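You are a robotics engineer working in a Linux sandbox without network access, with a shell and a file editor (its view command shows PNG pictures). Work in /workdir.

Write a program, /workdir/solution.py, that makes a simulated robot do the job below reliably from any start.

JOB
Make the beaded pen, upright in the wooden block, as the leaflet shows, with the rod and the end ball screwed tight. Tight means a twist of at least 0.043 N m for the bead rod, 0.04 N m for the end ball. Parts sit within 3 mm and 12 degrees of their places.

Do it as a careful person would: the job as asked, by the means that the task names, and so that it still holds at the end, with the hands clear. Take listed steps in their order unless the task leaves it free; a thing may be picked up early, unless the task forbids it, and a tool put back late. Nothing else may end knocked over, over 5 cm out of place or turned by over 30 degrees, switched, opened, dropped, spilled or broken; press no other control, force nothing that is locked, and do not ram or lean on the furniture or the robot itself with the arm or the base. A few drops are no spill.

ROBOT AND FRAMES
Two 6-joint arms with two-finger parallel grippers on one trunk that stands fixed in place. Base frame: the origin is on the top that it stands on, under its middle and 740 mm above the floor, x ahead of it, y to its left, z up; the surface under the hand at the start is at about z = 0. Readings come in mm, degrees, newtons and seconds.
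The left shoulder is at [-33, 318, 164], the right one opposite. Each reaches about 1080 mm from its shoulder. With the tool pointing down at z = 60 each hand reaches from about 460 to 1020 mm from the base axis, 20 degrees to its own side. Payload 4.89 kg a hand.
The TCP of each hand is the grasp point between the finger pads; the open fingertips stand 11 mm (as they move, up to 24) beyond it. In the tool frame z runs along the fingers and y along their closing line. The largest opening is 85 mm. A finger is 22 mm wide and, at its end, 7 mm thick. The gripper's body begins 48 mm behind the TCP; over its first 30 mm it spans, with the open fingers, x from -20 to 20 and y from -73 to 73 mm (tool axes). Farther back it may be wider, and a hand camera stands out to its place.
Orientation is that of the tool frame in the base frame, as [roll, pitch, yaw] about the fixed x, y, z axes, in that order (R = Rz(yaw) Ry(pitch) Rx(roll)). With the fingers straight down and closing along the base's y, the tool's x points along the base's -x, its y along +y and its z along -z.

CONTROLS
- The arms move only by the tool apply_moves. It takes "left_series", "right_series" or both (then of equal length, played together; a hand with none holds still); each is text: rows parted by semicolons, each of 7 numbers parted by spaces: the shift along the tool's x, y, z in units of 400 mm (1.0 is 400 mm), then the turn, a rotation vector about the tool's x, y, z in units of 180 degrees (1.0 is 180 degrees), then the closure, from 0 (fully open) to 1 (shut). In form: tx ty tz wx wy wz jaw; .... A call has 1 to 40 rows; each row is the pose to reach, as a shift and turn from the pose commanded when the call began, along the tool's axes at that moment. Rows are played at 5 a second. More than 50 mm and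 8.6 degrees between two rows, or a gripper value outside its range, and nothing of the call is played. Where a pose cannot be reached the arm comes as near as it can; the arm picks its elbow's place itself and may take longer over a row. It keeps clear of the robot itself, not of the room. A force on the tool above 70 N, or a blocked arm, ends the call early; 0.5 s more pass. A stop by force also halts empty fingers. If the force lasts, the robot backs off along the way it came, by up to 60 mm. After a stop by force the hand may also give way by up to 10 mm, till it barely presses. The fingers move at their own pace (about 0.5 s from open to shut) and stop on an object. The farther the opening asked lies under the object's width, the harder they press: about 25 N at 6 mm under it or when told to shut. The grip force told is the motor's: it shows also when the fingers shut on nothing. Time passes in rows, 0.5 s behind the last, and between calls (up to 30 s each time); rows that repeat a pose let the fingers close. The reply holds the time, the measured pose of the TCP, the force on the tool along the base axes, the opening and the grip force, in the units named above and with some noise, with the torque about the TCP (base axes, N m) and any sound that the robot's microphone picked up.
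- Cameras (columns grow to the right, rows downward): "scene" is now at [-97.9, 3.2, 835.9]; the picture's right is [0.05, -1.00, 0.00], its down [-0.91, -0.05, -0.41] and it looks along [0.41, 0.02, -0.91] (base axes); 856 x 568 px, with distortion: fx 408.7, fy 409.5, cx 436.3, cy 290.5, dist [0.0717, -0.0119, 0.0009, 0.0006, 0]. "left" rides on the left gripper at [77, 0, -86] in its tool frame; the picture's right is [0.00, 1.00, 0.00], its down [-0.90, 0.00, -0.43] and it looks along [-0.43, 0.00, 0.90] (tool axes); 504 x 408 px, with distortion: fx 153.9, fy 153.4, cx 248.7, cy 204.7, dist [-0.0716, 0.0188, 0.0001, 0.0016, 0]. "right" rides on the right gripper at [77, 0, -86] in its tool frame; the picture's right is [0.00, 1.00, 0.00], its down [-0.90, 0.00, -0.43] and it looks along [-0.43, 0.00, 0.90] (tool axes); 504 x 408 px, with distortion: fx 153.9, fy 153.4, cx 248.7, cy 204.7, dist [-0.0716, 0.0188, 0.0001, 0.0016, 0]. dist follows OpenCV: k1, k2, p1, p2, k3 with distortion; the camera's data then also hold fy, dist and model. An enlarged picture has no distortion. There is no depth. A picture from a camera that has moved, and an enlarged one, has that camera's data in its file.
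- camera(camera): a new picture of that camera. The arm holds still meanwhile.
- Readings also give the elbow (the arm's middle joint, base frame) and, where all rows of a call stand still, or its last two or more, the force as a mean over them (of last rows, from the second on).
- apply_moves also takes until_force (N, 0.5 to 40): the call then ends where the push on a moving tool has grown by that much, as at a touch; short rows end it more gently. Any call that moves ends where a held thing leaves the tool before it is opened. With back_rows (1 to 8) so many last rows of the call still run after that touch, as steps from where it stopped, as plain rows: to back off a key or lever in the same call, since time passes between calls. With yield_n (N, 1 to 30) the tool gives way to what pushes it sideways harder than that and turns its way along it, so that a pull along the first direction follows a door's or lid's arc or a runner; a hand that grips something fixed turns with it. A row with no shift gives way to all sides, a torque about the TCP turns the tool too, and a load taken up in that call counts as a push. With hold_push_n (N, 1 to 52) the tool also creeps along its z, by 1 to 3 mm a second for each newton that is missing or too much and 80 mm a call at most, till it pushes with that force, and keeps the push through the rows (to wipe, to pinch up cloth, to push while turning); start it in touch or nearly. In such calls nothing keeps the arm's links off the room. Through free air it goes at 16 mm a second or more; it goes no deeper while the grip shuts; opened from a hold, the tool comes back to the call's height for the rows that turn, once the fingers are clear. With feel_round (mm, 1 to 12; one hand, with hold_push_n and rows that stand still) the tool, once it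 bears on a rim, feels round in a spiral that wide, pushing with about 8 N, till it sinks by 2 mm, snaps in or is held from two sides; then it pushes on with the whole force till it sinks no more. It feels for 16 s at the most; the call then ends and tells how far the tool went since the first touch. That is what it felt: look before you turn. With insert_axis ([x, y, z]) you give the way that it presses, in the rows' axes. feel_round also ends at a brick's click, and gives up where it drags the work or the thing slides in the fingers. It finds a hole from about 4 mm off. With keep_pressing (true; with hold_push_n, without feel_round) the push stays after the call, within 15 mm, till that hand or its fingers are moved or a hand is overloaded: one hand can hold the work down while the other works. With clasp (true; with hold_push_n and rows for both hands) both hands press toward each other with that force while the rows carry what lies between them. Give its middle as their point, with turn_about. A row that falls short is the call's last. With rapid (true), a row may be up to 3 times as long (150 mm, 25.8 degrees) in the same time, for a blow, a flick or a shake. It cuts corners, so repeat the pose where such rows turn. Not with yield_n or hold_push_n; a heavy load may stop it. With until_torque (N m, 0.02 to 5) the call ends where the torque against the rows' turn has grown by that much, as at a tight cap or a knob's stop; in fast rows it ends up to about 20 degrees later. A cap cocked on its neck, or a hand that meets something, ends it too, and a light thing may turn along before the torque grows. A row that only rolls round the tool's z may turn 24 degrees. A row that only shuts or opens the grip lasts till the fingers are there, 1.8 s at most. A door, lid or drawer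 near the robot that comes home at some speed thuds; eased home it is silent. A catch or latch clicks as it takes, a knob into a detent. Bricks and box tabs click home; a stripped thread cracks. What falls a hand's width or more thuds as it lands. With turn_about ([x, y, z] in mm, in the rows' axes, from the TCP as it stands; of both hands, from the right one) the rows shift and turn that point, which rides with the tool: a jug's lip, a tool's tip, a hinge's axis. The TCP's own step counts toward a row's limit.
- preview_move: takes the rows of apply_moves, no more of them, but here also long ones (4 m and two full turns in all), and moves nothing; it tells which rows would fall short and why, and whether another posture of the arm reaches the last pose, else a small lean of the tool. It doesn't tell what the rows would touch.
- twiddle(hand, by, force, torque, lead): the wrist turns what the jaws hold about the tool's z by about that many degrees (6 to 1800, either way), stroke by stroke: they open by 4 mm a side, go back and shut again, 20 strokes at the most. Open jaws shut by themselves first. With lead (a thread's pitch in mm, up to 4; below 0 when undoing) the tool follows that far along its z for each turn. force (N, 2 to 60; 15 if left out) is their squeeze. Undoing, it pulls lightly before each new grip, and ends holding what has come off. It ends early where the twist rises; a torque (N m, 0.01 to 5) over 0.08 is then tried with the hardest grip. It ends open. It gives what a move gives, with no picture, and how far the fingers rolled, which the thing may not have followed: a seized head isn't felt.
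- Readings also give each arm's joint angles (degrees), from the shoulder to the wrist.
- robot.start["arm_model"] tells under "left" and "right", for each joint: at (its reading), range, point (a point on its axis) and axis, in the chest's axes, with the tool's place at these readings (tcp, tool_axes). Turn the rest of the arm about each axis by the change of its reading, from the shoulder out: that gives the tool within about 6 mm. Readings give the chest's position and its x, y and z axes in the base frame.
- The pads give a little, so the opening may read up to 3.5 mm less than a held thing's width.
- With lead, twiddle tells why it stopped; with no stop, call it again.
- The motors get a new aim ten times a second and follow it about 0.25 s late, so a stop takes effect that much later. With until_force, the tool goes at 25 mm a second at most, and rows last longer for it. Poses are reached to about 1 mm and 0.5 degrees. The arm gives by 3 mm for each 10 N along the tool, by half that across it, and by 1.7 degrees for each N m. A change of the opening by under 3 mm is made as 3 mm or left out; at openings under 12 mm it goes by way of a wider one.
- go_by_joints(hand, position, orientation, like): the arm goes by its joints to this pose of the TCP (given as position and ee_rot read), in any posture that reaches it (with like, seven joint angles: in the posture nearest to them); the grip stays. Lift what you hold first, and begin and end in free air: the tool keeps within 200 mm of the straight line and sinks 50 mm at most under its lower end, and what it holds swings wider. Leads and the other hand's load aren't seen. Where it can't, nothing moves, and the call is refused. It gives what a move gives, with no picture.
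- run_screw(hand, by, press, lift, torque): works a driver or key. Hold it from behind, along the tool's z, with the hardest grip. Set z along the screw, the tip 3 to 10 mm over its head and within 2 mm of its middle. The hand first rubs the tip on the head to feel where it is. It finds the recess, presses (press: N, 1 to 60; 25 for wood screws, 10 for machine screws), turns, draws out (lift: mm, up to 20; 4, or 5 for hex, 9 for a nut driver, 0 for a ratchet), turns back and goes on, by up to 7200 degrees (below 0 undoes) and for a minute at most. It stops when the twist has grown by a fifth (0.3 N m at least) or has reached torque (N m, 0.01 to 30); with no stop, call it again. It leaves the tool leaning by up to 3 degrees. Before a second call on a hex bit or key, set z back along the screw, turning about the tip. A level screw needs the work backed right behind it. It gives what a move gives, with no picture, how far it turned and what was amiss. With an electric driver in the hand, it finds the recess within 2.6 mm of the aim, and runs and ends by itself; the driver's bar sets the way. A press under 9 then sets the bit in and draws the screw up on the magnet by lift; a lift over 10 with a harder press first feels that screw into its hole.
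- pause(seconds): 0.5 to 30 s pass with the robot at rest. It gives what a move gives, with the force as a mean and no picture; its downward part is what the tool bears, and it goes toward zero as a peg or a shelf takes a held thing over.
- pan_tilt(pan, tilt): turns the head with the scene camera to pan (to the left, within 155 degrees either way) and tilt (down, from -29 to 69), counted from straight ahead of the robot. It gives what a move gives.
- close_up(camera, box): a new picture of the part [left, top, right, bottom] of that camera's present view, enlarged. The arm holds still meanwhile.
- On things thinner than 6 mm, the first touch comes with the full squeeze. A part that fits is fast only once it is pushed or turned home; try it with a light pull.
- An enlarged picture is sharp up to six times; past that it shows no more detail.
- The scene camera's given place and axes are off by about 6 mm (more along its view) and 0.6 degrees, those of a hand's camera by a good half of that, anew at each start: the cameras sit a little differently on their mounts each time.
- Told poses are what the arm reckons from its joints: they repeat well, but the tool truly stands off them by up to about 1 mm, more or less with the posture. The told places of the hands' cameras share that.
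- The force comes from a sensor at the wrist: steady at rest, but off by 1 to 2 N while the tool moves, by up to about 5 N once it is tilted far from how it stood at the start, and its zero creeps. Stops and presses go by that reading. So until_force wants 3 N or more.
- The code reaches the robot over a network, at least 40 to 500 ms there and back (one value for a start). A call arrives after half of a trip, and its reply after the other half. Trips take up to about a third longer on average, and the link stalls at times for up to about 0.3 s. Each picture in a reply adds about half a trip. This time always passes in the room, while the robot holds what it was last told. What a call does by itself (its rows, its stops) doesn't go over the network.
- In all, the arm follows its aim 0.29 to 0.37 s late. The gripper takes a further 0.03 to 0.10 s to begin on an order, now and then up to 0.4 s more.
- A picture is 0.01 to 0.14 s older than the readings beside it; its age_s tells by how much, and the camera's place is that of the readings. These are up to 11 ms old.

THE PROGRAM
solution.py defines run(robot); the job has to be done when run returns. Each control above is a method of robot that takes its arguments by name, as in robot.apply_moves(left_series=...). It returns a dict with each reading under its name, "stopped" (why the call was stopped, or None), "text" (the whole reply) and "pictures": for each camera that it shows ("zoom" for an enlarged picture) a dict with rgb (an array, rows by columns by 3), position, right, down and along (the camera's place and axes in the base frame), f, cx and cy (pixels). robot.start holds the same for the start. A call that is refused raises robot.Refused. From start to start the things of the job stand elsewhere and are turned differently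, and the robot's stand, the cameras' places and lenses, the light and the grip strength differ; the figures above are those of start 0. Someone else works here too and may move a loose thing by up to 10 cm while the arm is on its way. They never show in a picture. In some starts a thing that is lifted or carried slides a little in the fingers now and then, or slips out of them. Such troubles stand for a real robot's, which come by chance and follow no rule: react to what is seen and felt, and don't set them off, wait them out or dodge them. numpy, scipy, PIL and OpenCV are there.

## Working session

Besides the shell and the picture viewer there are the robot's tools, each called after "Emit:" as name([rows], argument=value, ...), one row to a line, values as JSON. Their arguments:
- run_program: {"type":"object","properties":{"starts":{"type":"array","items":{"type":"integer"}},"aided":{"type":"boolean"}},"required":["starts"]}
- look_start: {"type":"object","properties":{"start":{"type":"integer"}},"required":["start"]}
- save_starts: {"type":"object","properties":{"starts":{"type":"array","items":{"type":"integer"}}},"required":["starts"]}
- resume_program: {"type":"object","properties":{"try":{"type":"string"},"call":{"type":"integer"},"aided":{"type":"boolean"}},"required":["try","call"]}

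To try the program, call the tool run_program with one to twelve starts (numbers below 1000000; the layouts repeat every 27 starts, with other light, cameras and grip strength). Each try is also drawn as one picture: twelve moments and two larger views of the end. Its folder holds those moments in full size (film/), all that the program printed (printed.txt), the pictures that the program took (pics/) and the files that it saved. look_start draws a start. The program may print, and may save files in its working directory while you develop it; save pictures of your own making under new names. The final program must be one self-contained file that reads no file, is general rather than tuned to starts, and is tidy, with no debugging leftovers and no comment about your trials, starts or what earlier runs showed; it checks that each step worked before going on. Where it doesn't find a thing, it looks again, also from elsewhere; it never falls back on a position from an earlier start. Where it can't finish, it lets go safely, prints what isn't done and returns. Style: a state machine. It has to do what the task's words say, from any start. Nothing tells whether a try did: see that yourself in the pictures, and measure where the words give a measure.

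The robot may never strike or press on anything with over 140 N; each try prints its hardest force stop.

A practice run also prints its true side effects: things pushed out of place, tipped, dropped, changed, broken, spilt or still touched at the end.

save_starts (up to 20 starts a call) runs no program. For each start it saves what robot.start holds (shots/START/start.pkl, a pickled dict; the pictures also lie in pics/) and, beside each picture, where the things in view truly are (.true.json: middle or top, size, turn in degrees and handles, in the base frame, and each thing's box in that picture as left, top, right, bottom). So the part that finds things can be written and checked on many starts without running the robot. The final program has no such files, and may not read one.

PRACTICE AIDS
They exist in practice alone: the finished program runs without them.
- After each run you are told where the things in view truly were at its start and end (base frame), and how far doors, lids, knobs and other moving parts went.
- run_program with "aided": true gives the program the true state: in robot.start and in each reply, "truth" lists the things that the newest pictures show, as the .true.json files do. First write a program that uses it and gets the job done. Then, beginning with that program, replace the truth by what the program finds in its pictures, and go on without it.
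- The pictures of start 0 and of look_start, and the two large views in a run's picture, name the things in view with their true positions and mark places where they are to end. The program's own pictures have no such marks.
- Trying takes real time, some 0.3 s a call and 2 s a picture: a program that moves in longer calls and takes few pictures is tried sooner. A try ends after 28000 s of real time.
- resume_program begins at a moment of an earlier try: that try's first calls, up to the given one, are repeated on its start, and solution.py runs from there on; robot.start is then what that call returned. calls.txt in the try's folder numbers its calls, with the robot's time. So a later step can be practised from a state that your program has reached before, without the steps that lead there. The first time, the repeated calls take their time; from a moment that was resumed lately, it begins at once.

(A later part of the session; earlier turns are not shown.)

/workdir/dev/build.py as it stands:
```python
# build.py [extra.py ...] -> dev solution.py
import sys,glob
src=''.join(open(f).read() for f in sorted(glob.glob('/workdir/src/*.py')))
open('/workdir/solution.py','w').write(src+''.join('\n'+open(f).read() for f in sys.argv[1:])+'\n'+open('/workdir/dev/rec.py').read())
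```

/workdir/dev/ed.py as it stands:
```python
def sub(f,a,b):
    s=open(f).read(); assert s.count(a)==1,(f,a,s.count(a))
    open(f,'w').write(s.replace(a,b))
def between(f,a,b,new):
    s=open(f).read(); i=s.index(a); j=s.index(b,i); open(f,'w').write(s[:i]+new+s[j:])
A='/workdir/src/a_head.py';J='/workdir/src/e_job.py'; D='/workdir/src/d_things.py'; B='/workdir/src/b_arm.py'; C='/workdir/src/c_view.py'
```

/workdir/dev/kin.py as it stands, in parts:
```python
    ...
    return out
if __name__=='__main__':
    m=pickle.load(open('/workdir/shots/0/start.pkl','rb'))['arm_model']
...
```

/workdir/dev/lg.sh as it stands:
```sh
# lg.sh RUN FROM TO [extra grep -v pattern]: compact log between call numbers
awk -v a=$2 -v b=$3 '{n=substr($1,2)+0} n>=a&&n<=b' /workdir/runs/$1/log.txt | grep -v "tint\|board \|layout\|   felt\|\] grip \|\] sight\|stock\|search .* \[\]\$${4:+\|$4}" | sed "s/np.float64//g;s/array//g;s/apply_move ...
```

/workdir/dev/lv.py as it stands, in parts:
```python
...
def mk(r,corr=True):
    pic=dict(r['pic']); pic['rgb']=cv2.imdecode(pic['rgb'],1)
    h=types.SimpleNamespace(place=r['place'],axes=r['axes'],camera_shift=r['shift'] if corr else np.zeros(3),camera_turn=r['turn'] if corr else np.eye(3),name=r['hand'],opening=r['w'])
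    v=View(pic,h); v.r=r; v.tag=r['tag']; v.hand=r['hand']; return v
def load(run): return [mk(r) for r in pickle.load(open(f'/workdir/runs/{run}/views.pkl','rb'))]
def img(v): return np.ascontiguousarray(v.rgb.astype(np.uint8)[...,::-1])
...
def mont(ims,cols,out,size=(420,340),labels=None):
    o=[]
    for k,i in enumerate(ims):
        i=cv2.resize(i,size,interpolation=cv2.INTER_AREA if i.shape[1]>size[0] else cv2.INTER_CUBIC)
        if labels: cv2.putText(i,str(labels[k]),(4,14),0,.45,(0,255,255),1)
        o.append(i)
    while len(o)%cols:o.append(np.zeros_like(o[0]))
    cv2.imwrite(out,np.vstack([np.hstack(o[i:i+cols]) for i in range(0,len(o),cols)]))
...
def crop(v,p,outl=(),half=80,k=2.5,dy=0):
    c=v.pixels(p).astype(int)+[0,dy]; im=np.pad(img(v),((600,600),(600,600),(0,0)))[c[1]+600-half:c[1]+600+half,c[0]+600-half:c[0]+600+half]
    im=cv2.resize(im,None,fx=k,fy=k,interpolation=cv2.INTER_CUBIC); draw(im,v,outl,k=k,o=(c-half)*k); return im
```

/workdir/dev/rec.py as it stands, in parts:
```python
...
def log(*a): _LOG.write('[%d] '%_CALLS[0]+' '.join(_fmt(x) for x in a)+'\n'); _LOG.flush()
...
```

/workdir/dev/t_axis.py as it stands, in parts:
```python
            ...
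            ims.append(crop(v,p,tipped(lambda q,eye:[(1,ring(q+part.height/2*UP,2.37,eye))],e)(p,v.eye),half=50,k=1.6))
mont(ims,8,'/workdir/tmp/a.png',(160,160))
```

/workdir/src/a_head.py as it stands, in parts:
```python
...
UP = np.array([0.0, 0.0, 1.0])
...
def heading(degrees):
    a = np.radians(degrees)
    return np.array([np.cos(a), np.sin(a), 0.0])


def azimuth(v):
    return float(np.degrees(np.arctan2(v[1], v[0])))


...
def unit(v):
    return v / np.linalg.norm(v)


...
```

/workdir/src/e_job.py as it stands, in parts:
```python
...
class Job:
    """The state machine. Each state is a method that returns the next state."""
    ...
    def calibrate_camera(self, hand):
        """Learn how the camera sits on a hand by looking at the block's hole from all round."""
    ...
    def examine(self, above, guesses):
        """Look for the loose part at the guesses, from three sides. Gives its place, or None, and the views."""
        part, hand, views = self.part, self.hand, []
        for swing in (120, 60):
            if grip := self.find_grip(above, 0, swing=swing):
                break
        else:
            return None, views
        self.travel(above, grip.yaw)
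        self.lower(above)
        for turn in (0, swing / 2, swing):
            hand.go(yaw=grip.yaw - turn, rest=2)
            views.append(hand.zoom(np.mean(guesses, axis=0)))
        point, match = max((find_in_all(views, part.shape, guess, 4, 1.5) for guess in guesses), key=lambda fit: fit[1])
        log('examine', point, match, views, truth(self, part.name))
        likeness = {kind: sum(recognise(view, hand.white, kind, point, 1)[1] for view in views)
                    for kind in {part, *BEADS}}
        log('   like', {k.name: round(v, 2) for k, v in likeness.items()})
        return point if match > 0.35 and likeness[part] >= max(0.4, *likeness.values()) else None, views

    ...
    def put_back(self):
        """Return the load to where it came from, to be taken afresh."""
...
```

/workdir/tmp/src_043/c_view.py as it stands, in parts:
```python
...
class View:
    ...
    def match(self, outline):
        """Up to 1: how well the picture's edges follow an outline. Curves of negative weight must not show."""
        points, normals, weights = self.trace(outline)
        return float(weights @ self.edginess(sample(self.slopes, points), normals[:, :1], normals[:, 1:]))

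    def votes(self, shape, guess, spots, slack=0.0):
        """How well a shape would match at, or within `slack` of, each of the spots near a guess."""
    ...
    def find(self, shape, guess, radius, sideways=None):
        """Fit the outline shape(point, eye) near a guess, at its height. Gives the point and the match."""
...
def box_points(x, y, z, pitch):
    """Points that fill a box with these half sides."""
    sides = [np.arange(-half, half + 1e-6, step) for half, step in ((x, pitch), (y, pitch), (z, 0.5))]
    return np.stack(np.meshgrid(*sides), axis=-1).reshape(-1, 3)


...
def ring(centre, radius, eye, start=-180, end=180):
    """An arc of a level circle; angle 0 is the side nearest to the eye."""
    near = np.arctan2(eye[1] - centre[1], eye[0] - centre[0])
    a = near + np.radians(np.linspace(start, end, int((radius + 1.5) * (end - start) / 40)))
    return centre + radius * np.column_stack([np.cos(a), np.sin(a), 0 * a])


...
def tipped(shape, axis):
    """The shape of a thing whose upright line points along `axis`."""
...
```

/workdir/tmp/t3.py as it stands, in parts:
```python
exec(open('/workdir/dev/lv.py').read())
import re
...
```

Emit:
run_program(starts=[0,4,7,10], aided=true)

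```text
start 0: the program ran to its end; ended at 395 s after 177 calls; force stops 0; side effects: none; picture: runs/046_start0/film.png
truly, at the start (base frame, mm): wooden pen block middle [232.0, -26.0, 23.0], turned -94.0 degrees; short pen barrel middle [322.0, 233.0, 54.0], turned -91.0 degrees; brass ink cartridge middle [322.0, 163.0, 57.0], turned -91.0 degrees; pink bead middle [244.0, -161.0, 31.0], turned -72.0 degrees; gold spacer middle [328.0, -244.0, 28.0], turned -72.0 degrees; white bead middle [208.0, -228.0, 32.0], turned -72.0 degrees; big teal bead middle [260.0, -211.0, 34.0], turned -72.0 degrees; yellow bead middle [297.0, -145.0, 32.0], turned -72.0 degrees; gold spacer middle [192.0, -178.0, 28.0], turned -72.0 degrees; pink bead middle [276.0, -260.0, 31.0], turned -72.0 degrees; bead rod middle [237.0, 234.0, 66.0], turned -91.0 degrees; end ball middle [237.0, 164.0, 32.0], turned -91.0 degrees; beaded pen leaflet middle [557.0, -8.0, 133.0], turned -92.0 degrees; black bead middle [313.0, -194.0, 31.0], turned -72.0 degrees; mica tub middle [615.0, -620.0, 35.0], turned -74.0 degrees; bead board middle [260.0, -211.0, 16.0], turned -72.0 degrees
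truly, at the end (base frame, mm): wooden pen block middle [232.0, -26.0, 23.0], turned -94.0 degrees; short pen barrel middle [330.0, 238.0, 54.0], turned -94.0 degrees; brass ink cartridge middle [326.0, 169.0, 57.0], turned -94.0 degrees; pink bead middle [244.0, -161.0, 31.0], turned -72.0 degrees; gold spacer middle [328.0, -244.0, 28.0], turned -72.0 degrees; white bead middle [208.0, -228.0, 32.0], turned -72.0 degrees; big teal bead middle [260.0, -211.0, 34.0], turned -72.0 degrees; yellow bead middle [297.0, -145.0, 32.0], turned -72.0 degrees; gold spacer middle [192.0, -178.0, 28.0], turned -72.0 degrees; pink bead middle [276.0, -260.0, 31.0], turned -72.0 degrees; bead rod middle [245.0, 243.0, 66.0], turned -92.0 degrees; end ball middle [273.0, 204.0, 23.0], turned -77.0 degrees; pen parts board middle [288.0, 205.0, 24.0], turned -94.0 degrees; beaded pen leaflet middle [557.0, -8.0, 133.0], turned -92.0 degrees; black bead middle [313.0, -194.0, 31.0], turned -72.0 degrees
end ball: the right hand did not arrive (it fell short)
end ball: the right hand did not arrive (it fell short)
end ball: the barrel is not where it should be
end ball: the barrel is not where it should be
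Not done: end ball

start 4: the program ran to its end; ended at 187 s after 97 calls; force stops 0; side effects: none; picture: runs/046_start4/film.png
truly, at the start (base frame, mm): wooden pen block middle [281.0, 18.0, 23.0], turned -97.0 degrees; short pen barrel middle [399.0, 283.0, 54.0], turned -97.0 degrees; brass ink cartridge middle [391.0, 214.0, 57.0], turned -97.0 degrees; pink bead middle [380.0, -88.0, 31.0], turned -90.0 degrees; gold spacer middle [436.0, -191.0, 28.0], turned -90.0 degrees; white bead middle [325.0, -140.0, 32.0], turned -90.0 degrees; big teal bead middle [380.0, -140.0, 34.0], turned -90.0 degrees; yellow bead middle [435.0, -87.0, 32.0], turned -90.0 degrees; gold spacer middle [325.0, -88.0, 28.0], turned -90.0 degrees; pink bead middle [381.0, -192.0, 31.0], turned -90.0 degrees; bead rod middle [314.0, 294.0, 66.0], turned -97.0 degrees; end ball middle [306.0, 224.0, 32.0], turned -97.0 degrees; beaded pen leaflet middle [617.0, 88.0, 133.0], turned -91.0 degrees; mica tub middle [665.0, -570.0, 35.0], turned -74.0 degrees; pen parts board middle [355.0, 253.0, 24.0], turned -97.0 degrees; black bead middle [435.0, -139.0, 31.0], turned -90.0 degrees
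truly, at the end (base frame, mm): wooden pen block middle [281.0, 18.0, 23.0], turned -97.0 degrees; short pen barrel middle [434.0, 281.0, 54.0], turned -108.0 degrees; brass ink cartridge middle [414.0, 215.0, 57.0], turned -108.0 degrees; pink bead middle [380.0, -88.0, 31.0], turned -90.0 degrees; gold spacer middle [436.0, -191.0, 28.0], turned -90.0 degrees; white bead middle [325.0, -140.0, 32.0], turned -90.0 degrees; big teal bead middle [380.0, -140.0, 34.0], turned -90.0 degrees; yellow bead middle [435.0, -87.0, 32.0], turned -90.0 degrees; gold spacer middle [325.0, -88.0, 28.0], turned -90.0 degrees; pink bead middle [381.0, -192.0, 31.0], turned -90.0 degrees; bead rod middle [354.0, 307.0, 66.0], turned -108.0 degrees; end ball middle [379.0, 277.0, 23.0], turned 56.0 degrees; pen parts board middle [386.0, 260.0, 24.0], turned -108.0 degrees; beaded pen leaflet middle [617.0, 88.0, 133.0], turned -91.0 degrees; black bead middle [435.0, -139.0, 31.0], turned -90.0 degrees; bead board middle [380.0, -140.0, 16.0], turned -90.0 degrees
end ball: the fingers shut to 0.0 mm on the end ball
end ball: it is not where it should be
end ball: the right hand did not arrive (stopped in row 3 (right hand): the force on the tool changed by as much as was asked; the commanded pose now lies on the row's line, as far along as the tool got)
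end ball: it is not where it should be
Not done: end ball

start 7: the program ran to its end; ended at 395 s after 206 calls; force stops 0; side effects: bp ball is still touched; picture: runs/046_start7/film.png
truly, at the start (base frame, mm): wooden pen block middle [265.0, 52.0, 23.0], turned -112.0 degrees; short pen barrel middle [346.0, 290.0, 54.0], turned -68.0 degrees; brass ink cartridge middle [373.0, 227.0, 57.0], turned -68.0 degrees; pink bead middle [315.0, -91.0, 31.0], turned -82.0 degrees; gold spacer middle [384.0, -186.0, 28.0], turned -82.0 degrees; white bead middle [268.0, -150.0, 32.0], turned -82.0 degrees; big teal bead middle [322.0, -142.0, 34.0], turned -82.0 degrees; yellow bead middle [370.0, -83.0, 32.0], turned -82.0 degrees; gold spacer middle [261.0, -98.0, 28.0], turned -82.0 degrees; pink bead middle [330.0, -194.0, 31.0], turned -82.0 degrees; bead rod middle [267.0, 258.0, 66.0], turned -68.0 degrees; end ball middle [294.0, 194.0, 32.0], turned -68.0 degrees; beaded pen leaflet middle [578.0, -28.0, 133.0], turned -86.0 degrees; black bead middle [377.0, -134.0, 31.0], turned -82.0 degrees; red bead middle [275.0, -201.0, 32.0], turned -82.0 degrees; pen parts board middle [322.0, 243.0, 24.0], turned -68.0 degrees
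truly, at the end (base frame, mm): wooden pen block middle [265.0, 52.0, 23.0], turned -112.0 degrees; short pen barrel middle [362.0, 306.0, 54.0], turned -76.0 degrees; brass ink cartridge middle [380.0, 239.0, 57.0], turned -76.0 degrees; pink bead middle [315.0, -91.0, 31.0], turned -82.0 degrees; gold spacer middle [384.0, -186.0, 28.0], turned -82.0 degrees; white bead middle [268.0, -150.0, 32.0], turned -82.0 degrees; big teal bead middle [322.0, -142.0, 34.0], turned -82.0 degrees; yellow bead middle [370.0, -83.0, 32.0], turned -82.0 degrees; gold spacer middle [261.0, -98.0, 28.0], turned -82.0 degrees; pink bead middle [330.0, -194.0, 31.0], turned -82.0 degrees; bead rod middle [280.0, 286.0, 66.0], turned -77.0 degrees; end ball middle [305.0, 234.0, 64.0], turned 21.0 degrees; pen parts board middle [332.0, 263.0, 24.0], turned -76.0 degrees; beaded pen leaflet middle [578.0, -28.0, 133.0], turned -86.0 degrees; black bead middle [377.0, -134.0, 31.0], turned -82.0 degrees; bead board middle [322.0, -142.0, 16.0], turned -82.0 degrees
Not done: end ball

start 10: the program ran to its end; ended at 598 s after 308 calls; force stops 0; side effects: bp ball is still touched; picture: runs/046_start10/film.png
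truly, at the start (base frame, mm): wooden pen block middle [284.0, 22.0, 23.0], turned -109.0 degrees; short pen barrel middle [390.0, 223.0, 54.0], turned -98.0 degrees; brass ink cartridge middle [381.0, 155.0, 57.0], turned -98.0 degrees; pink bead middle [294.0, -134.0, 31.0], turned -71.0 degrees; gold spacer middle [380.0, -214.0, 28.0], turned -71.0 degrees; white bead middle [259.0, -201.0, 32.0], turned -71.0 degrees; big teal bead middle [311.0, -183.0, 34.0], turned -71.0 degrees; yellow bead middle [346.0, -116.0, 32.0], turned -71.0 degrees; gold spacer middle [242.0, -152.0, 28.0], turned -71.0 degrees; pink bead middle [328.0, -232.0, 31.0], turned -71.0 degrees; bead rod middle [306.0, 235.0, 66.0], turned -98.0 degrees; end ball middle [296.0, 166.0, 32.0], turned -98.0 degrees; beaded pen leaflet middle [610.0, 69.0, 133.0], turned -92.0 degrees; mica tub middle [665.0, -620.0, 35.0], turned -74.0 degrees; black bead middle [363.0, -165.0, 31.0], turned -71.0 degrees; pen parts board middle [345.0, 194.0, 24.0], turned -98.0 degrees
truly, at the end (base frame, mm): wooden pen block middle [284.0, 22.0, 23.0], turned -109.0 degrees; short pen barrel middle [444.0, 233.0, 54.0], turned -114.0 degrees; brass ink cartridge middle [417.0, 168.0, 57.0], turned -114.0 degrees; gold spacer middle [380.0, -214.0, 28.0], turned -71.0 degrees; yellow bead middle [346.0, -116.0, 32.0], turned -71.0 degrees; end ball middle [354.0, 215.0, 64.0], turned -127.0 degrees; pen parts board middle [394.0, 216.0, 24.0], turned -114.0 degrees; beaded pen leaflet middle [610.0, 69.0, 133.0], turned -92.0 degrees; black bead middle [363.0, -165.0, 31.0], turned -71.0 degrees; bead board middle [311.0, -183.0, 16.0], turned -71.0 degrees
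end ball: the fingers shut to 0.0 mm on the end ball
end ball: it is not where it should be
end ball: the right hand did not arrive (stopped in row 4 (right hand): the force on the tool changed by as much as was asked; the commanded pose now lies on the row's line, as far along as the tool got)
Not done: end ball
```

```bash
cd /workdir && for s in 4 10; do echo "## $s"; sh dev/lg.sh 046_start$s 30 110 'line\|like\|gauge\|==\|search' | cut -c1-150 | head -34; done; grep -h 'examine' runs/046_start{0,7,10}/log.txt | sed 's/  */ /g' | cut -c1-130
```

```text
## 4
[33] pick end ball [304.98 223.55 31.8 ] [3.16 0.37 0. ] 0.76 #9
[35] pick end ball [305. 223.58 31.8 ] [0.03 0.03 0. ] 0.863 #10
[37] gripped 11.6 22.5 [0.4 0.2 0.6]
[44] SLID end ball [-1.28 0.2 18.3 6. ] [-0.29 0.93 18.4 31. ] at [346.7 258.6 235.1]
[50] MOVED end ball [306. 224. 32.] [346. 269. 23.] 69.0 165
[60] MOVED short pen barrel [399. 283. 54.] [432. 283. 54.] -108.0 0
[60] MOVED brass ink cartridge [391. 214. 57.] [411. 217. 57.] -108.0 2
[60] MOVED end ball [346. 269. 23.] [378. 278. 23.] 58.0 165
[61] examine [345.83 267.85 25.06] 0.48 [#12, #13, #14] [('end ball', [378, 278, 23], 58, 165)]
[61] hole 0 0
[66] STOP row 13 (right hand): touch [345.9, 267.8, 42.3] [0, 0.5, 1]
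[66] floor [ 0.07 -0.05 0.3 ] 0 0
[68] gripped 0 18.4 [0.1 0.2 0.1]
[68] TROUBLE the fingers shut to 0.0 mm on the end ball
[72] [('end ball', [379, 277, 23], 56, 165)]
[77] pick end ball [335.74 238.15 31.8 ] [5.18 0. 0. ] 0.28 #17
[77] TROUBLE it is not where it should be
[80] [('end ball', [379, 277, 23], 56, 165)]
[87] STOP row 31 (right hand): touch [380.9, 277.7, 93.3] [0, 0.1, 1]
[88] STOP row 3 (right hand): touch [381.1, 276.8, 93.6] [-0.2, -0.2, 1.5]
[92] [('end ball', [379, 277, 23], 56, 165)]
[97] pick end ball [328.07 239.03 31.8 ] [-2.48 0.88 0. ] 0.286 #22
[97] TROUBLE it is not where it should be
## 10
[33] pick end ball [294.87 165.86 31.8 ] [ 2.05 -0.31 0. ] 0.811 #9
[35] pick end ball [295.3 165.97 31.8 ] [0.44 0.11 0. ] 0.836 #10
[37] gripped 12.1 21.0 [0.1 0.4 0.4]
[41] SLID end ball [ 0.2 0.03 17.9 1. ] [-0.55 -0.3 18.52 30. ] at [335.8 204.4 235.3]
[47] MOVED end ball [296. 166. 32.] [329. 194. 24.] -95.0 0
[57] MOVED short pen barrel [390. 223. 54.] [398. 226. 54.] -102.0 0
[58] MOVED end ball [329. 194. 24.] [336. 201. 24.] -99.0 0
[58] examine [329.26 194.28 22.95] 0.541 [#12, #13, #14] [('end ball', [336, 201, 24], -99, 0)]
[58] hole 0 0
[63] STOP row 13 (right hand): touch [329.6, 194.2, 42.3] [0, 0, 0.9]
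[63] floor [ 0.34 -0.08 0.3 ] 0 0
[65] gripped 11.5 21.2 [-0.6 -0.1 0.4]
[69] SLID end ball [-9.07 0.27 19.28 0. ] [-8.96 -0.65 18.85 30. ] at [335.4 204.8 234.8]
[85] MOVED short pen barrel [398. 226. 54.] [423. 225. 54.] -110.0 0
[85] MOVED brass ink cartridge [381. 155. 57.] [401. 159. 57.] -110.0 2
[86] MOVED end ball [336. 201. 24.] [360. 213. 24.] -74.0 64
[86] examine [336.75 206.25 22.7 ] 0.526 [#16, #17, #18] [('end ball', [360, 213, 24], -74, 64)]
[86] hole 0 0
[91] STOP row 12 (right hand): touch [337.1, 206.5, 42.3] [0, 0.6, 1.7]
[91] floor [0.35 0.25 0.3 ] 0 0
[93] gripped 0 17.7 [-0.1 0.3 0.5]
[93] TROUBLE the fingers shut to 0.0 mm on the end ball
[97] [('end ball', [360, 213, 24], -74, 64)]
[102] pick end ball [323.95 185.94 31.8 ] [ 6.21 -3.57 0. ] 0.292 #21
[102] TROUBLE it is not where it should be
[105] [('end ball', [360, 213, 24], -74, 64)]
[58] examine [284.25 209.72 24.07] 0.65 [#12, #13, #14] [('end ball', [284.0, 210.0, 24.0], -47.0, 104)]
[87] examine [255.89 188.9 24.22] 0.623 [#16, #17, #18] [('end ball', [258.0, 191.0, 24.0], -62.0, 123)]
[115] examine [267.83 197.63 23.98] 0.437 [#20, #21, #22] [('end ball', [272.0, 202.0, 23.0], -70.0, 146)]
[58] examine [304.97 235.32 23.33] 0.537 [#12, #13, #14] [('end ball', [311.0, 245.0, 24.0], -74.0, 0)]
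[86] examine [313.94 246.27 25.17] 0.504 [#16, #17, #18] [('end ball', [319.0, 256.0, 24.0], -60.0, 64)]
[114] examine [311.9 243.84 24.11] 0.641 [#20, #21, #22] [('end ball', [313.0, 244.0, 24.0], -20.0, 104)]
[142] examine [309.3 237.82 24.5 ] 0.633 [#24, #25, #26] [('end ball', [310.0, 238.0, 23.0], 18.0, 165)]
[170] examine [305.49 230.5 24.65] 0.608 [#28, #29, #30] [('end ball', [306.0, 230.0, 23.0], 19.0, 146)]
[198] examine [305.08 234.31 24.3 ] 0.62 [#32, #33, #34] [('end ball', [306.0, 234.0, 23.0], 21.0, 146)]
[58] examine [329.26 194.28 22.95] 0.541 [#12, #13, #14] [('end ball', [336.0, 201.0, 24.0], -99.0, 0)]
[86] examine [336.75 206.25 22.7 ] 0.526 [#16, #17, #18] [('end ball', [360.0, 213.0, 24.0], -74.0, 64)]
[118] examine [360.03 213.48 22.56] 0.297 [#24, #25, #26] [('end ball', [382.0, 220.0, 24.0], -82.0, 64)]
[128] examine [351.25 258.85 22.69] 0.0629 [#27, #28, #29] [('end ball', [383.0, 217.0, 24.0], -82.0, 64)]
[147] examine [463.53 219.8 28.24] 0.482 [#33, #34, #35] [('end ball', [383.0, 216.0, 24.0], -82.0, 64)]
[156] examine [469.11 223.38 23.26] 0.201 [#36, #37, #38] [('end ball', [381.0, 226.0, 24.0], -79.0, 64)]
[166] examine [381.49 222.92 21.33] 0.361 [#39, #40, #41] [('end ball', [381.0, 226.0, 24.0], -79.0, 64)]
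[194] examine [363.96 209.13 24.02] 0.642 [#43, #44, #45] [('end ball', [365.0, 209.0, 23.0], -81.0, 146)]
[222] examine [357.9 210.1 24.11] 0.644 [#47, #48, #49] [('end ball', [358.0, 211.0, 23.0], -92.0, 146)]
[250] examine [358.22 210.47 23.56] 0.684 [#51, #52, #53] [('end ball', [358.0, 211.0, 24.0], -112.0, 123)]
[278] examine [354.7 215. 25.11] 0.687 [#55, #56, #57] [('end ball', [355.0, 215.0, 23.0], -126.0, 165)]
[300] examine [354.13 214.44 24.49] 0.687 [#60, #61, #62] [('end ball', [355.0, 214.0, 23.0], -126.0, 165)]
```

```bash
cd /workdir && cat > tmp/t4.py <<'E'
exec(open('/workdir/dev/lv.py').read())
import re
def cases(pat='046_*'):
    for d in sorted(glob.glob('/workdir/runs/'+pat)):
        R=pickle.load(open(d+'/views.pkl','rb'))
        for l in open(d+'/log.txt'):
            m=re.match(r"\[\d+\] examine \[(.*?)\] (\S+) \[#(\d+), #(\d+), #(\d+)\] \[\('end ball', \[(.*?)\], (\S+), (\d+)",l)
            if m and float(m[2])>0.43 and abs(float(m[1].split()[2])-24)<2:
                yield d[-7:],[mk(R[int(m[k])]) for k in (3,4,5)],np.array(m[1].split(),float),float(m[7]),int(m[8])
if __name__=='__main__':
    ims=[];lab=[]
    for d,V,p,yaw,tilt in cases():
        for v in V:
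            q,_=v.find(ball,p,1.0); ims.append(crop(v,q,half=52,k=1.7)); lab.append('%s %d'%(d[-2:],tilt))
    mont(ims,9,'/workdir/tmp/a.png',(176,176),lab)
E
python3 tmp/t4.py
```

```text
(no output)
```

View /workdir/tmp/a.png

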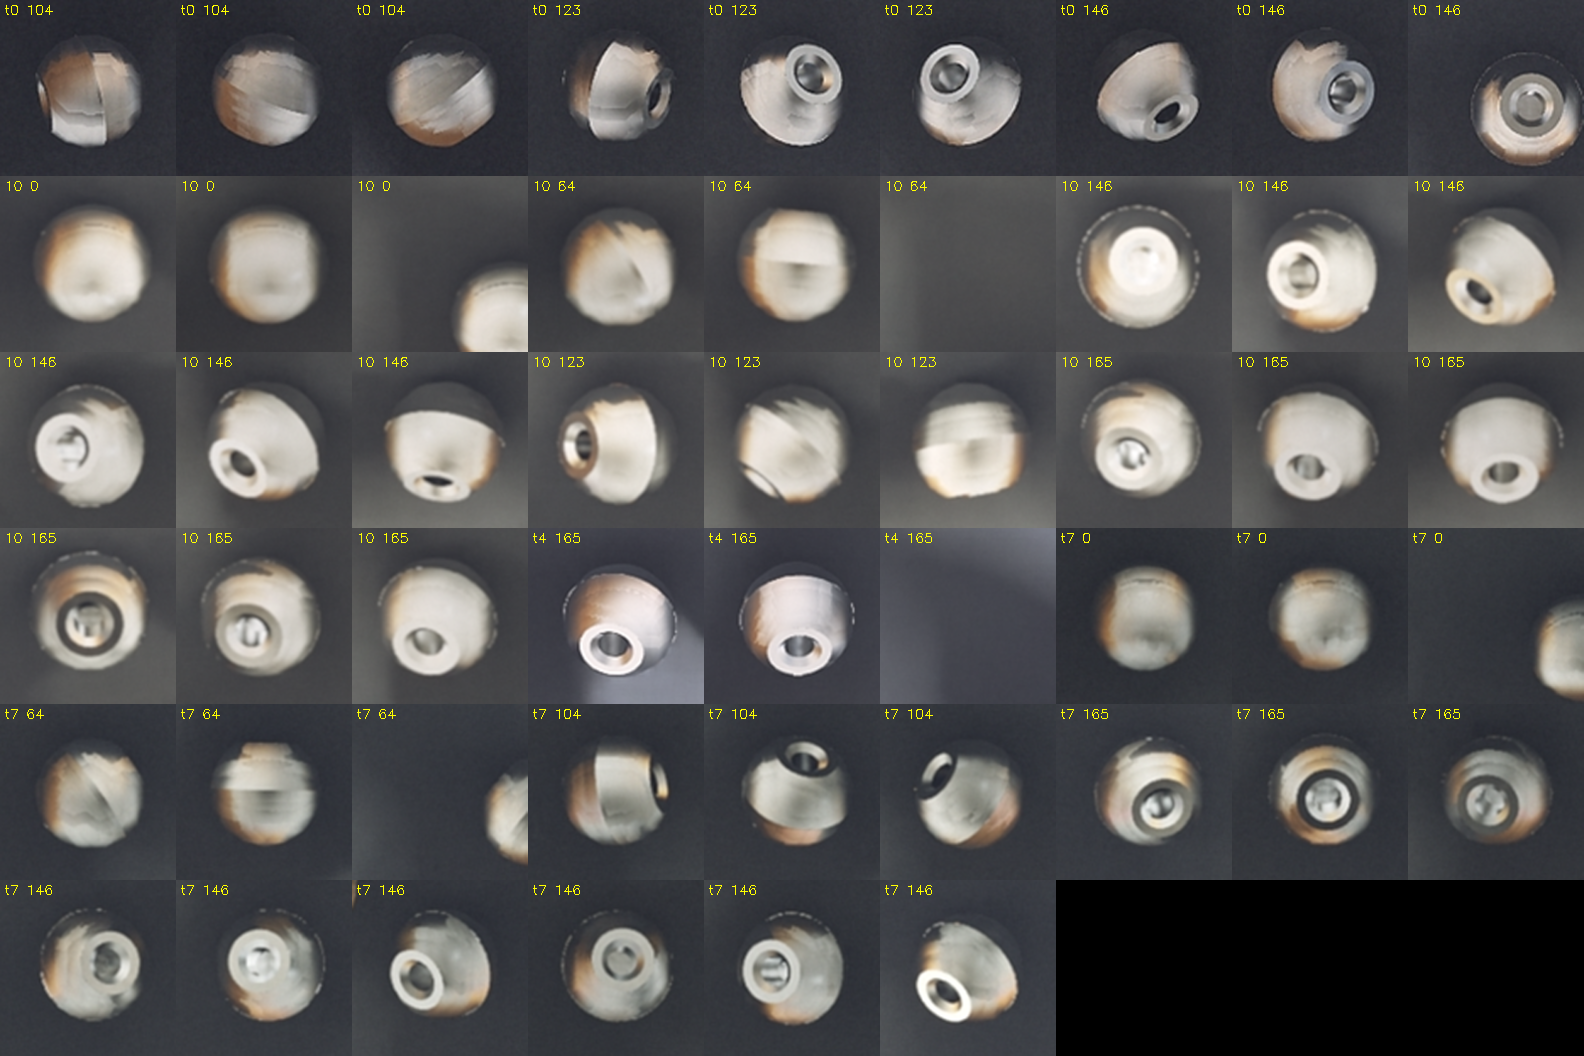

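```bash
cd /workdir && cat > tmp/t5.py <<'E'
exec(open('/workdir/tmp/t4.py').read().split("if __name__")[0])
import time
P=dict(zf=-5.3,ro=3.2,ri=2.1,zc=0.0,rc=5.9)
def marks(point,eye):
    below=-unit(eye-point)[2]
    out=[(1 if abs(below)<0.85 else 1e-6,ring(point+P['zc']*UP,P['rc'],eye,-65,65))]
    if below>0.2: out+=[(1,ring(point+P['zf']*UP,P['ro'],eye)),(1,ring(point+P['zf']*UP,P['ri'],eye))]
    return out
def axes_(step,top):
    return np.array([np.sin(t)*heading(a)+np.cos(t)*UP for t in np.radians(np.arange(0,top+1,step)) for a in np.arange(0,360,step/max(np.sin(t),0.01))])
def score(V,p,ax,slack=0.6):
    s=0
    for v in V:
        sh=tipped(marks,ax); w=sum(x[0] for x in sh(p,v.eye))
        s+=np.sqrt(w)*(v.votes(sh,p,p+box_points(slack,slack,0,0.3)).max()-0.2)
    return s
if __name__=='__main__':
  ims=[];lab=[];A=axes_(10,180)
  for d,V,p,yaw,tilt in cases():
    V=[v for v in V if v.find(ball,p,1)[1]>0.3 or True]; t=time.time()
    S=np.array([score(V,p,a) for a in A]); a=A[S.argmax()]
    far=S[A@a<np.cos(0.5)].max()
    print(d,tilt,round(np.degrees(np.arccos(a[2]))),round(azimuth(a)),yaw,'score %.2f far %.2f up %.2f'%(S.max(),far,S[0]),'%.1fs'%(time.time()-t),flush=True)
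    for v in V:
        q,_=v.find(tipped(marks,a),p,0.6); ims.append(crop(v,q,tipped(marks,a)(q,v.eye),half=52,k=1.7)); lab.append('%s %d'%(d[-2:],tilt))
  mont(ims,9,'/workdir/tmp/a.png',(176,176),lab)
E
python3 tmp/t5.py
```

```text
_start0 104 150 -80 -47.0 score 1.70 far 1.57 up 0.00 3.5s
_start0 123 120 23 -62.0 score 1.88 far 1.42 up 0.00 4.0s
_start0 146 140 0 -70.0 score 1.41 far 1.22 up 0.00 3.7s
start10 0 60 -129 -99.0 score 1.16 far 1.13 up 0.00 3.8s
start10 64 10 115 -74.0 score 1.05 far 1.04 up 0.00 3.9s
start10 146 140 47 -81.0 score 1.66 far 1.42 up 0.00 3.6s
start10 146 150 80 -92.0 score 2.14 far 1.54 up 0.00 3.8s
start10 123 130 117 -112.0 score 1.70 far 1.43 up 0.00 3.5s
start10 165 160 146 -126.0 score 2.04 far 1.85 up 0.00 3.3s
start10 165 160 146 -126.0 score 2.12 far 1.61 up 0.00 3.5s
_start4 165 160 -97 58.0 score 1.41 far 1.18 up 0.00 3.4s
_start7 0 60 -152 -74.0 score 0.90 far 0.81 up 0.00 2.5s
_start7 64 10 115 -60.0 score 1.04 far 0.99 up 0.00 3.9s
_start7 104 100 51 -20.0 score 1.85 far 1.66 up 0.00 3.8s
_start7 165 160 58 18.0 score 2.38 far 1.59 up 0.00 3.9s
_start7 146 140 78 19.0 score 1.97 far 1.55 up 0.00 3.6s
_start7 146 150 120 21.0 score 2.34 far 1.55 up 0.00 3.8s
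```

View /workdir/tmp/a.png

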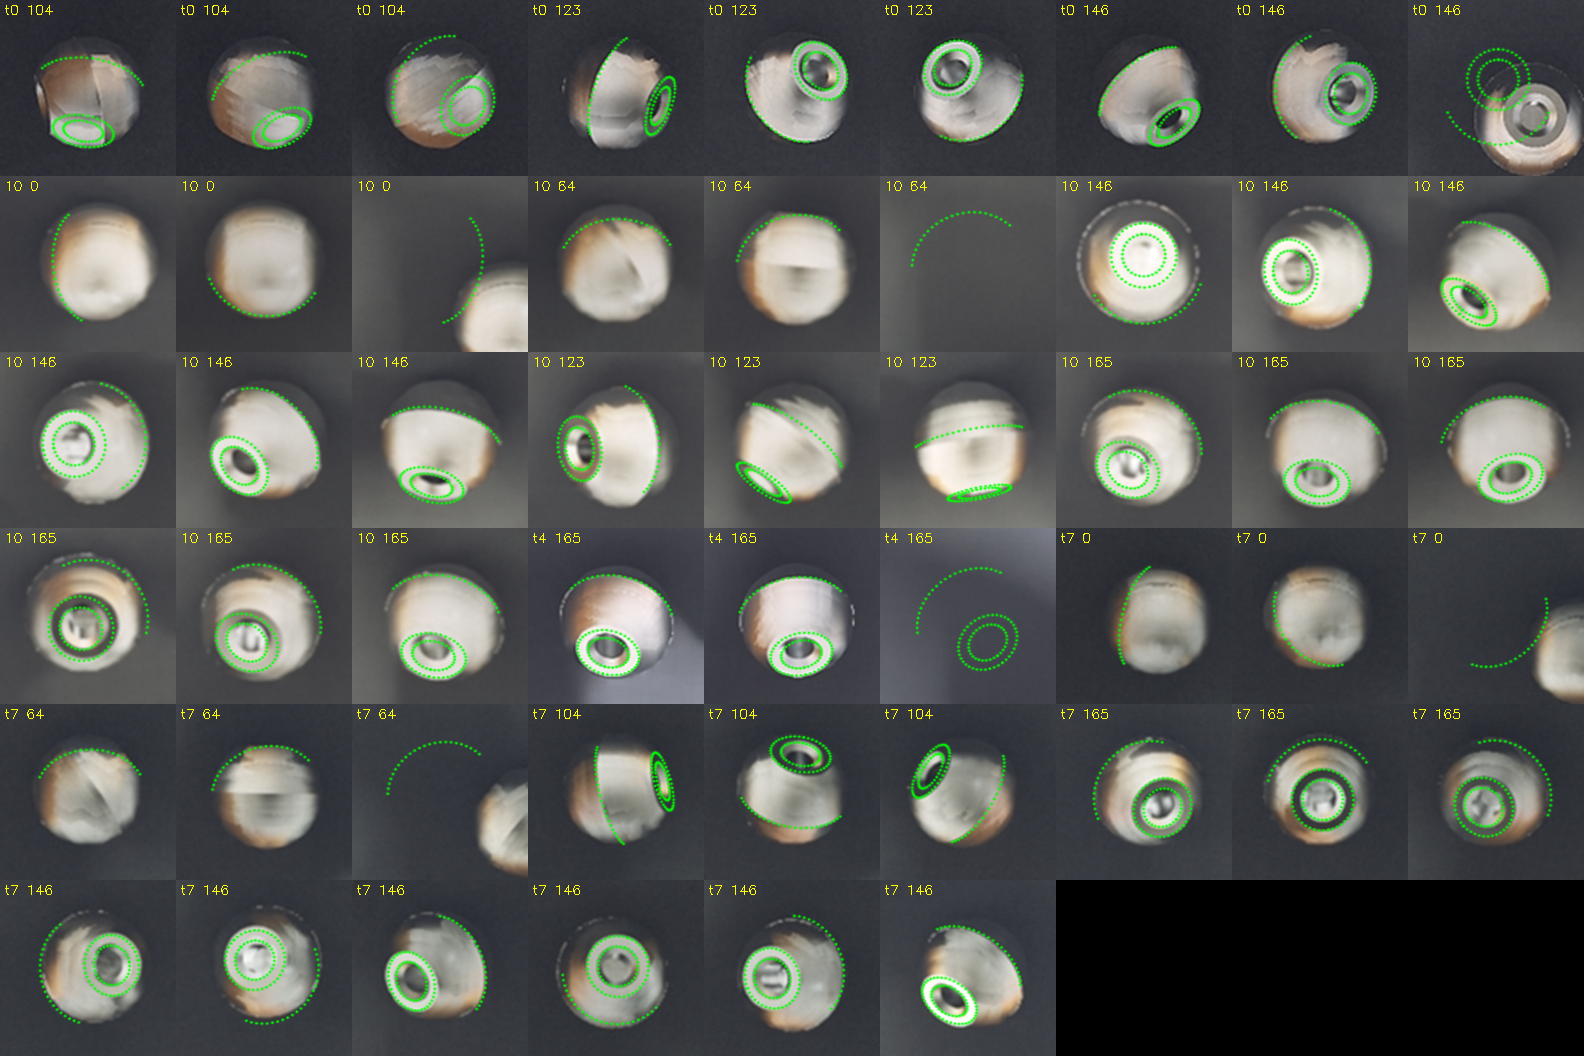

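```bash
cd /workdir && python3 - <<'E'
exec(open('/workdir/dev/ed.py').read())
sub(J,"for swing in (120, 60):","for swing in (240, 120, 60):")
E
cat > dev/x8.py <<'E'
# roll the ball again and again, to collect views of it
def _cal(self):
    self.again=self.calibrate
    if not self.right.calibrated: self.calibrate_camera(self.right)
    self.step=10; return self.locate
Job.calibrate=_cal
Job.board=property(lambda s:'beads')
_lift0=Job.lift; _N=[0]
def _lift(self,upright):
    _lift0(self,upright); _N[0]+=1
    if _N[0]>9: self.put_back(); return None
    self.roll=[0,45,45,30,45,45,30,45,45,45][_N[0]-1]; self.again=self.set_down
    return self.set_down
Job.lift=_lift
MOST_TROUBLES=3
E
python3 dev/build.py dev/x8.py
```

```text
(no output)
```

Emit:
run_program(starts=[0,4,7,10], aided=true)

```text
start 0: the program ran to its end; ended at 747 s after 331 calls; force stops 0; side effects: none; picture: runs/047_start0/film.png
truly, at the start (base frame, mm): wooden pen block middle [232.0, -26.0, 23.0], turned -94.0 degrees; short pen barrel middle [322.0, 233.0, 54.0], turned -91.0 degrees; brass ink cartridge middle [322.0, 163.0, 57.0], turned -91.0 degrees; pink bead middle [244.0, -161.0, 31.0], turned -72.0 degrees; gold spacer middle [328.0, -244.0, 28.0], turned -72.0 degrees; white bead middle [208.0, -228.0, 32.0], turned -72.0 degrees; big teal bead middle [260.0, -211.0, 34.0], turned -72.0 degrees; yellow bead middle [297.0, -145.0, 32.0], turned -72.0 degrees; gold spacer middle [192.0, -178.0, 28.0], turned -72.0 degrees; pink bead middle [276.0, -260.0, 31.0], turned -72.0 degrees; bead rod middle [237.0, 234.0, 66.0], turned -91.0 degrees; end ball middle [237.0, 164.0, 32.0], turned -91.0 degrees; beaded pen leaflet middle [557.0, -8.0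, 133.0], turned -92.0 degrees; black bead middle [313.0, -194.0, 31.0], turned -72.0 degrees; mica tub middle [615.0, -620.0, 35.0], turned -74.0 degrees; bead board middle [260.0, -211.0, 16.0], turned -72.0 degrees
truly, at the end (base frame, mm): wooden pen block middle [232.0, -26.0, 23.0], turned -94.0 degrees; short pen barrel middle [322.0, 233.0, 54.0], turned -91.0 degrees; brass ink cartridge middle [322.0, 163.0, 57.0], turned -91.0 degrees; pink bead middle [245.0, -162.0, 31.0], turned -72.0 degrees; gold spacer middle [329.0, -244.0, 28.0], turned -72.0 degrees; white bead middle [209.0, -228.0, 32.0], turned -72.0 degrees; big teal bead middle [262.0, -212.0, 34.0], turned -70.0 degrees; yellow bead middle [297.0, -145.0, 32.0], turned -72.0 degrees; gold spacer middle [193.0, -179.0, 28.0], turned -72.0 degrees; pink bead middle [277.0, -261.0, 31.0], turned -72.0 degrees; bead rod middle [237.0, 234.0, 66.0], turned -91.0 degrees; end ball middle [225.0, -196.0, 23.0], turned 17.0 degrees; bead board middle [261.0, -212.0, 16.0], turned -72.0 degrees; red bead middle [224.0, -278.0, 32.0], turned -72.0 degrees; black bead middle [313.0, -195.0, 31.0], turned -72.0 degrees; beaded pen leaflet middle [557.0, -8.0, 133.0], turned -92.0 degrees
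Not done: end ball

start 4: the program ran to its end; ended at 706 s after 344 calls; force stops 0; side effects: none; picture: runs/047_start4/film.png
truly, at the start (base frame, mm): wooden pen block middle [281.0, 18.0, 23.0], turned -97.0 degrees; short pen barrel middle [399.0, 283.0, 54.0], turned -97.0 degrees; brass ink cartridge middle [391.0, 214.0, 57.0], turned -97.0 degrees; pink bead middle [380.0, -88.0, 31.0], turned -90.0 degrees; gold spacer middle [436.0, -191.0, 28.0], turned -90.0 degrees; white bead middle [325.0, -140.0, 32.0], turned -90.0 degrees; big teal bead middle [380.0, -140.0, 34.0], turned -90.0 degrees; yellow bead middle [435.0, -87.0, 32.0], turned -90.0 degrees; gold spacer middle [325.0, -88.0, 28.0], turned -90.0 degrees; pink bead middle [381.0, -192.0, 31.0], turned -90.0 degrees; bead rod middle [314.0, 294.0, 66.0], turned -97.0 degrees; end ball middle [306.0, 224.0, 32.0], turned -97.0 degrees; beaded pen leaflet middle [617.0, 88.0, 133.0], turned -91.0 degrees; mica tub middle [665.0, -570.0, 35.0], turned -74.0 degrees; pen parts board middle [355.0, 253.0, 24.0], turned -97.0 degrees; black bead middle [435.0, -139.0, 31.0], turned -90.0 degrees
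truly, at the end (base frame, mm): wooden pen block middle [368.0, 21.0, 23.0], turned -97.0 degrees; short pen barrel middle [399.0, 283.0, 54.0], turned -97.0 degrees; brass ink cartridge middle [391.0, 214.0, 57.0], turned -97.0 degrees; pink bead middle [380.0, -88.0, 31.0], turned -90.0 degrees; gold spacer middle [436.0, -191.0, 28.0], turned -90.0 degrees; white bead middle [325.0, -140.0, 32.0], turned -90.0 degrees; big teal bead middle [380.0, -140.0, 34.0], turned -90.0 degrees; yellow bead middle [435.0, -87.0, 32.0], turned -90.0 degrees; gold spacer middle [325.0, -88.0, 28.0], turned -90.0 degrees; pink bead middle [381.0, -192.0, 31.0], turned -90.0 degrees; bead rod middle [314.0, 294.0, 66.0], turned -97.0 degrees; end ball middle [352.0, -167.0, 23.0], turned -49.0 degrees; red bead middle [326.0, -192.0, 32.0], turned -90.0 degrees; bead board middle [380.0, -140.0, 16.0], turned -90.0 degrees; black bead middle [435.0, -139.0, 31.0], turned -90.0 degrees; beaded pen leaflet middle [617.0, 88.0, 133.0], turned -91.0 degrees
barrel: the block's hole is not where it should be
Not done: end ball

start 7: the program ran to its end; ended at 687 s after 331 calls; force stops 0; side effects: none; picture: runs/047_start7/film.png
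truly, at the start (base frame, mm): wooden pen block middle [265.0, 52.0, 23.0], turned -112.0 degrees; short pen barrel middle [346.0, 290.0, 54.0], turned -68.0 degrees; brass ink cartridge middle [373.0, 227.0, 57.0], turned -68.0 degrees; pink bead middle [315.0, -91.0, 31.0], turned -82.0 degrees; gold spacer middle [384.0, -186.0, 28.0], turned -82.0 degrees; white bead middle [268.0, -150.0, 32.0], turned -82.0 degrees; big teal bead middle [322.0, -142.0, 34.0], turned -82.0 degrees; yellow bead middle [370.0, -83.0, 32.0], turned -82.0 degrees; gold spacer middle [261.0, -98.0, 28.0], turned -82.0 degrees; pink bead middle [330.0, -194.0, 31.0], turned -82.0 degrees; bead rod middle [267.0, 258.0, 66.0], turned -68.0 degrees; end ball middle [294.0, 194.0, 32.0], turned -68.0 degrees; beaded pen leaflet middle [578.0, -28.0, 133.0], turned -86.0 degrees; black bead middle [377.0, -134.0, 31.0], turned -82.0 degrees; red bead middle [275.0, -201.0, 32.0], turned -82.0 degrees; pen parts board middle [322.0, 243.0, 24.0], turned -68.0 degrees
truly, at the end (base frame, mm): wooden pen block middle [265.0, 52.0, 23.0], turned -112.0 degrees; short pen barrel middle [346.0, 291.0, 54.0], turned -68.0 degrees; brass ink cartridge middle [372.0, 226.0, 57.0], turned -68.0 degrees; pink bead middle [315.0, -90.0, 31.0], turned -82.0 degrees; gold spacer middle [384.0, -186.0, 28.0], turned -82.0 degrees; white bead middle [268.0, -149.0, 32.0], turned -82.0 degrees; big teal bead middle [322.0, -142.0, 34.0], turned -82.0 degrees; yellow bead middle [370.0, -83.0, 32.0], turned -82.0 degrees; gold spacer middle [261.0, -98.0, 28.0], turned -82.0 degrees; pink bead middle [329.0, -193.0, 31.0], turned -82.0 degrees; bead rod middle [267.0, 258.0, 66.0], turned -68.0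 degrees; end ball middle [293.0, -121.0, 24.0], turned -1.0 degrees; bead board middle [322.0, -142.0, 16.0], turned -82.0 degrees; red bead middle [275.0, -201.0, 32.0], turned -82.0 degrees; black bead middle [377.0, -134.0, 31.0], turned -82.0 degrees; beaded pen leaflet middle [578.0, -28.0, 133.0], turned -86.0 degrees
Not done: end ball

start 10: the program ran to its end; ended at 697 s after 331 calls; force stops 0; side effects: none; picture: runs/047_start10/film.png
truly, at the start (base frame, mm): wooden pen block middle [284.0, 22.0, 23.0], turned -109.0 degrees; short pen barrel middle [390.0, 223.0, 54.0], turned -98.0 degrees; brass ink cartridge middle [381.0, 155.0, 57.0], turned -98.0 degrees; pink bead middle [294.0, -134.0, 31.0], turned -71.0 degrees; gold spacer middle [380.0, -214.0, 28.0], turned -71.0 degrees; white bead middle [259.0, -201.0, 32.0], turned -71.0 degrees; big teal bead middle [311.0, -183.0, 34.0], turned -71.0 degrees; yellow bead middle [346.0, -116.0, 32.0], turned -71.0 degrees; gold spacer middle [242.0, -152.0, 28.0], turned -71.0 degrees; pink bead middle [328.0, -232.0, 31.0], turned -71.0 degrees; bead rod middle [306.0, 235.0, 66.0], turned -98.0 degrees; end ball middle [296.0, 166.0, 32.0], turned -98.0 degrees; beaded pen leaflet middle [610.0, 69.0, 133.0], turned -92.0 degrees; mica tub middle [665.0, -620.0, 35.0], turned -74.0 degrees; black bead middle [363.0, -165.0, 31.0], turned -71.0 degrees; pen parts board middle [345.0, 194.0, 24.0], turned -98.0 degrees
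truly, at the end (base frame, mm): wooden pen block middle [284.0, 22.0, 23.0], turned -109.0 degrees; short pen barrel middle [390.0, 223.0, 54.0], turned -98.0 degrees; brass ink cartridge middle [381.0, 155.0, 57.0], turned -98.0 degrees; pink bead middle [294.0, -134.0, 31.0], turned -71.0 degrees; gold spacer middle [380.0, -214.0, 28.0], turned -71.0 degrees; white bead middle [259.0, -201.0, 32.0], turned -71.0 degrees; big teal bead middle [311.0, -183.0, 34.0], turned -71.0 degrees; yellow bead middle [346.0, -116.0, 32.0], turned -71.0 degrees; gold spacer middle [242.0, -151.0, 28.0], turned -71.0 degrees; pink bead middle [328.0, -232.0, 31.0], turned -71.0 degrees; bead rod middle [306.0, 235.0, 66.0], turned -98.0 degrees; end ball middle [276.0, -171.0, 24.0], turned -80.0 degrees; bead board middle [311.0, -183.0, 16.0], turned -71.0 degrees; red bead middle [276.0, -250.0, 32.0], turned -71.0 degrees; black bead middle [363.0, -165.0, 31.0], turned -71.0 degrees; pen parts board middle [345.0, 194.0, 24.0], turned -98.0 degrees
Not done: end ball
```

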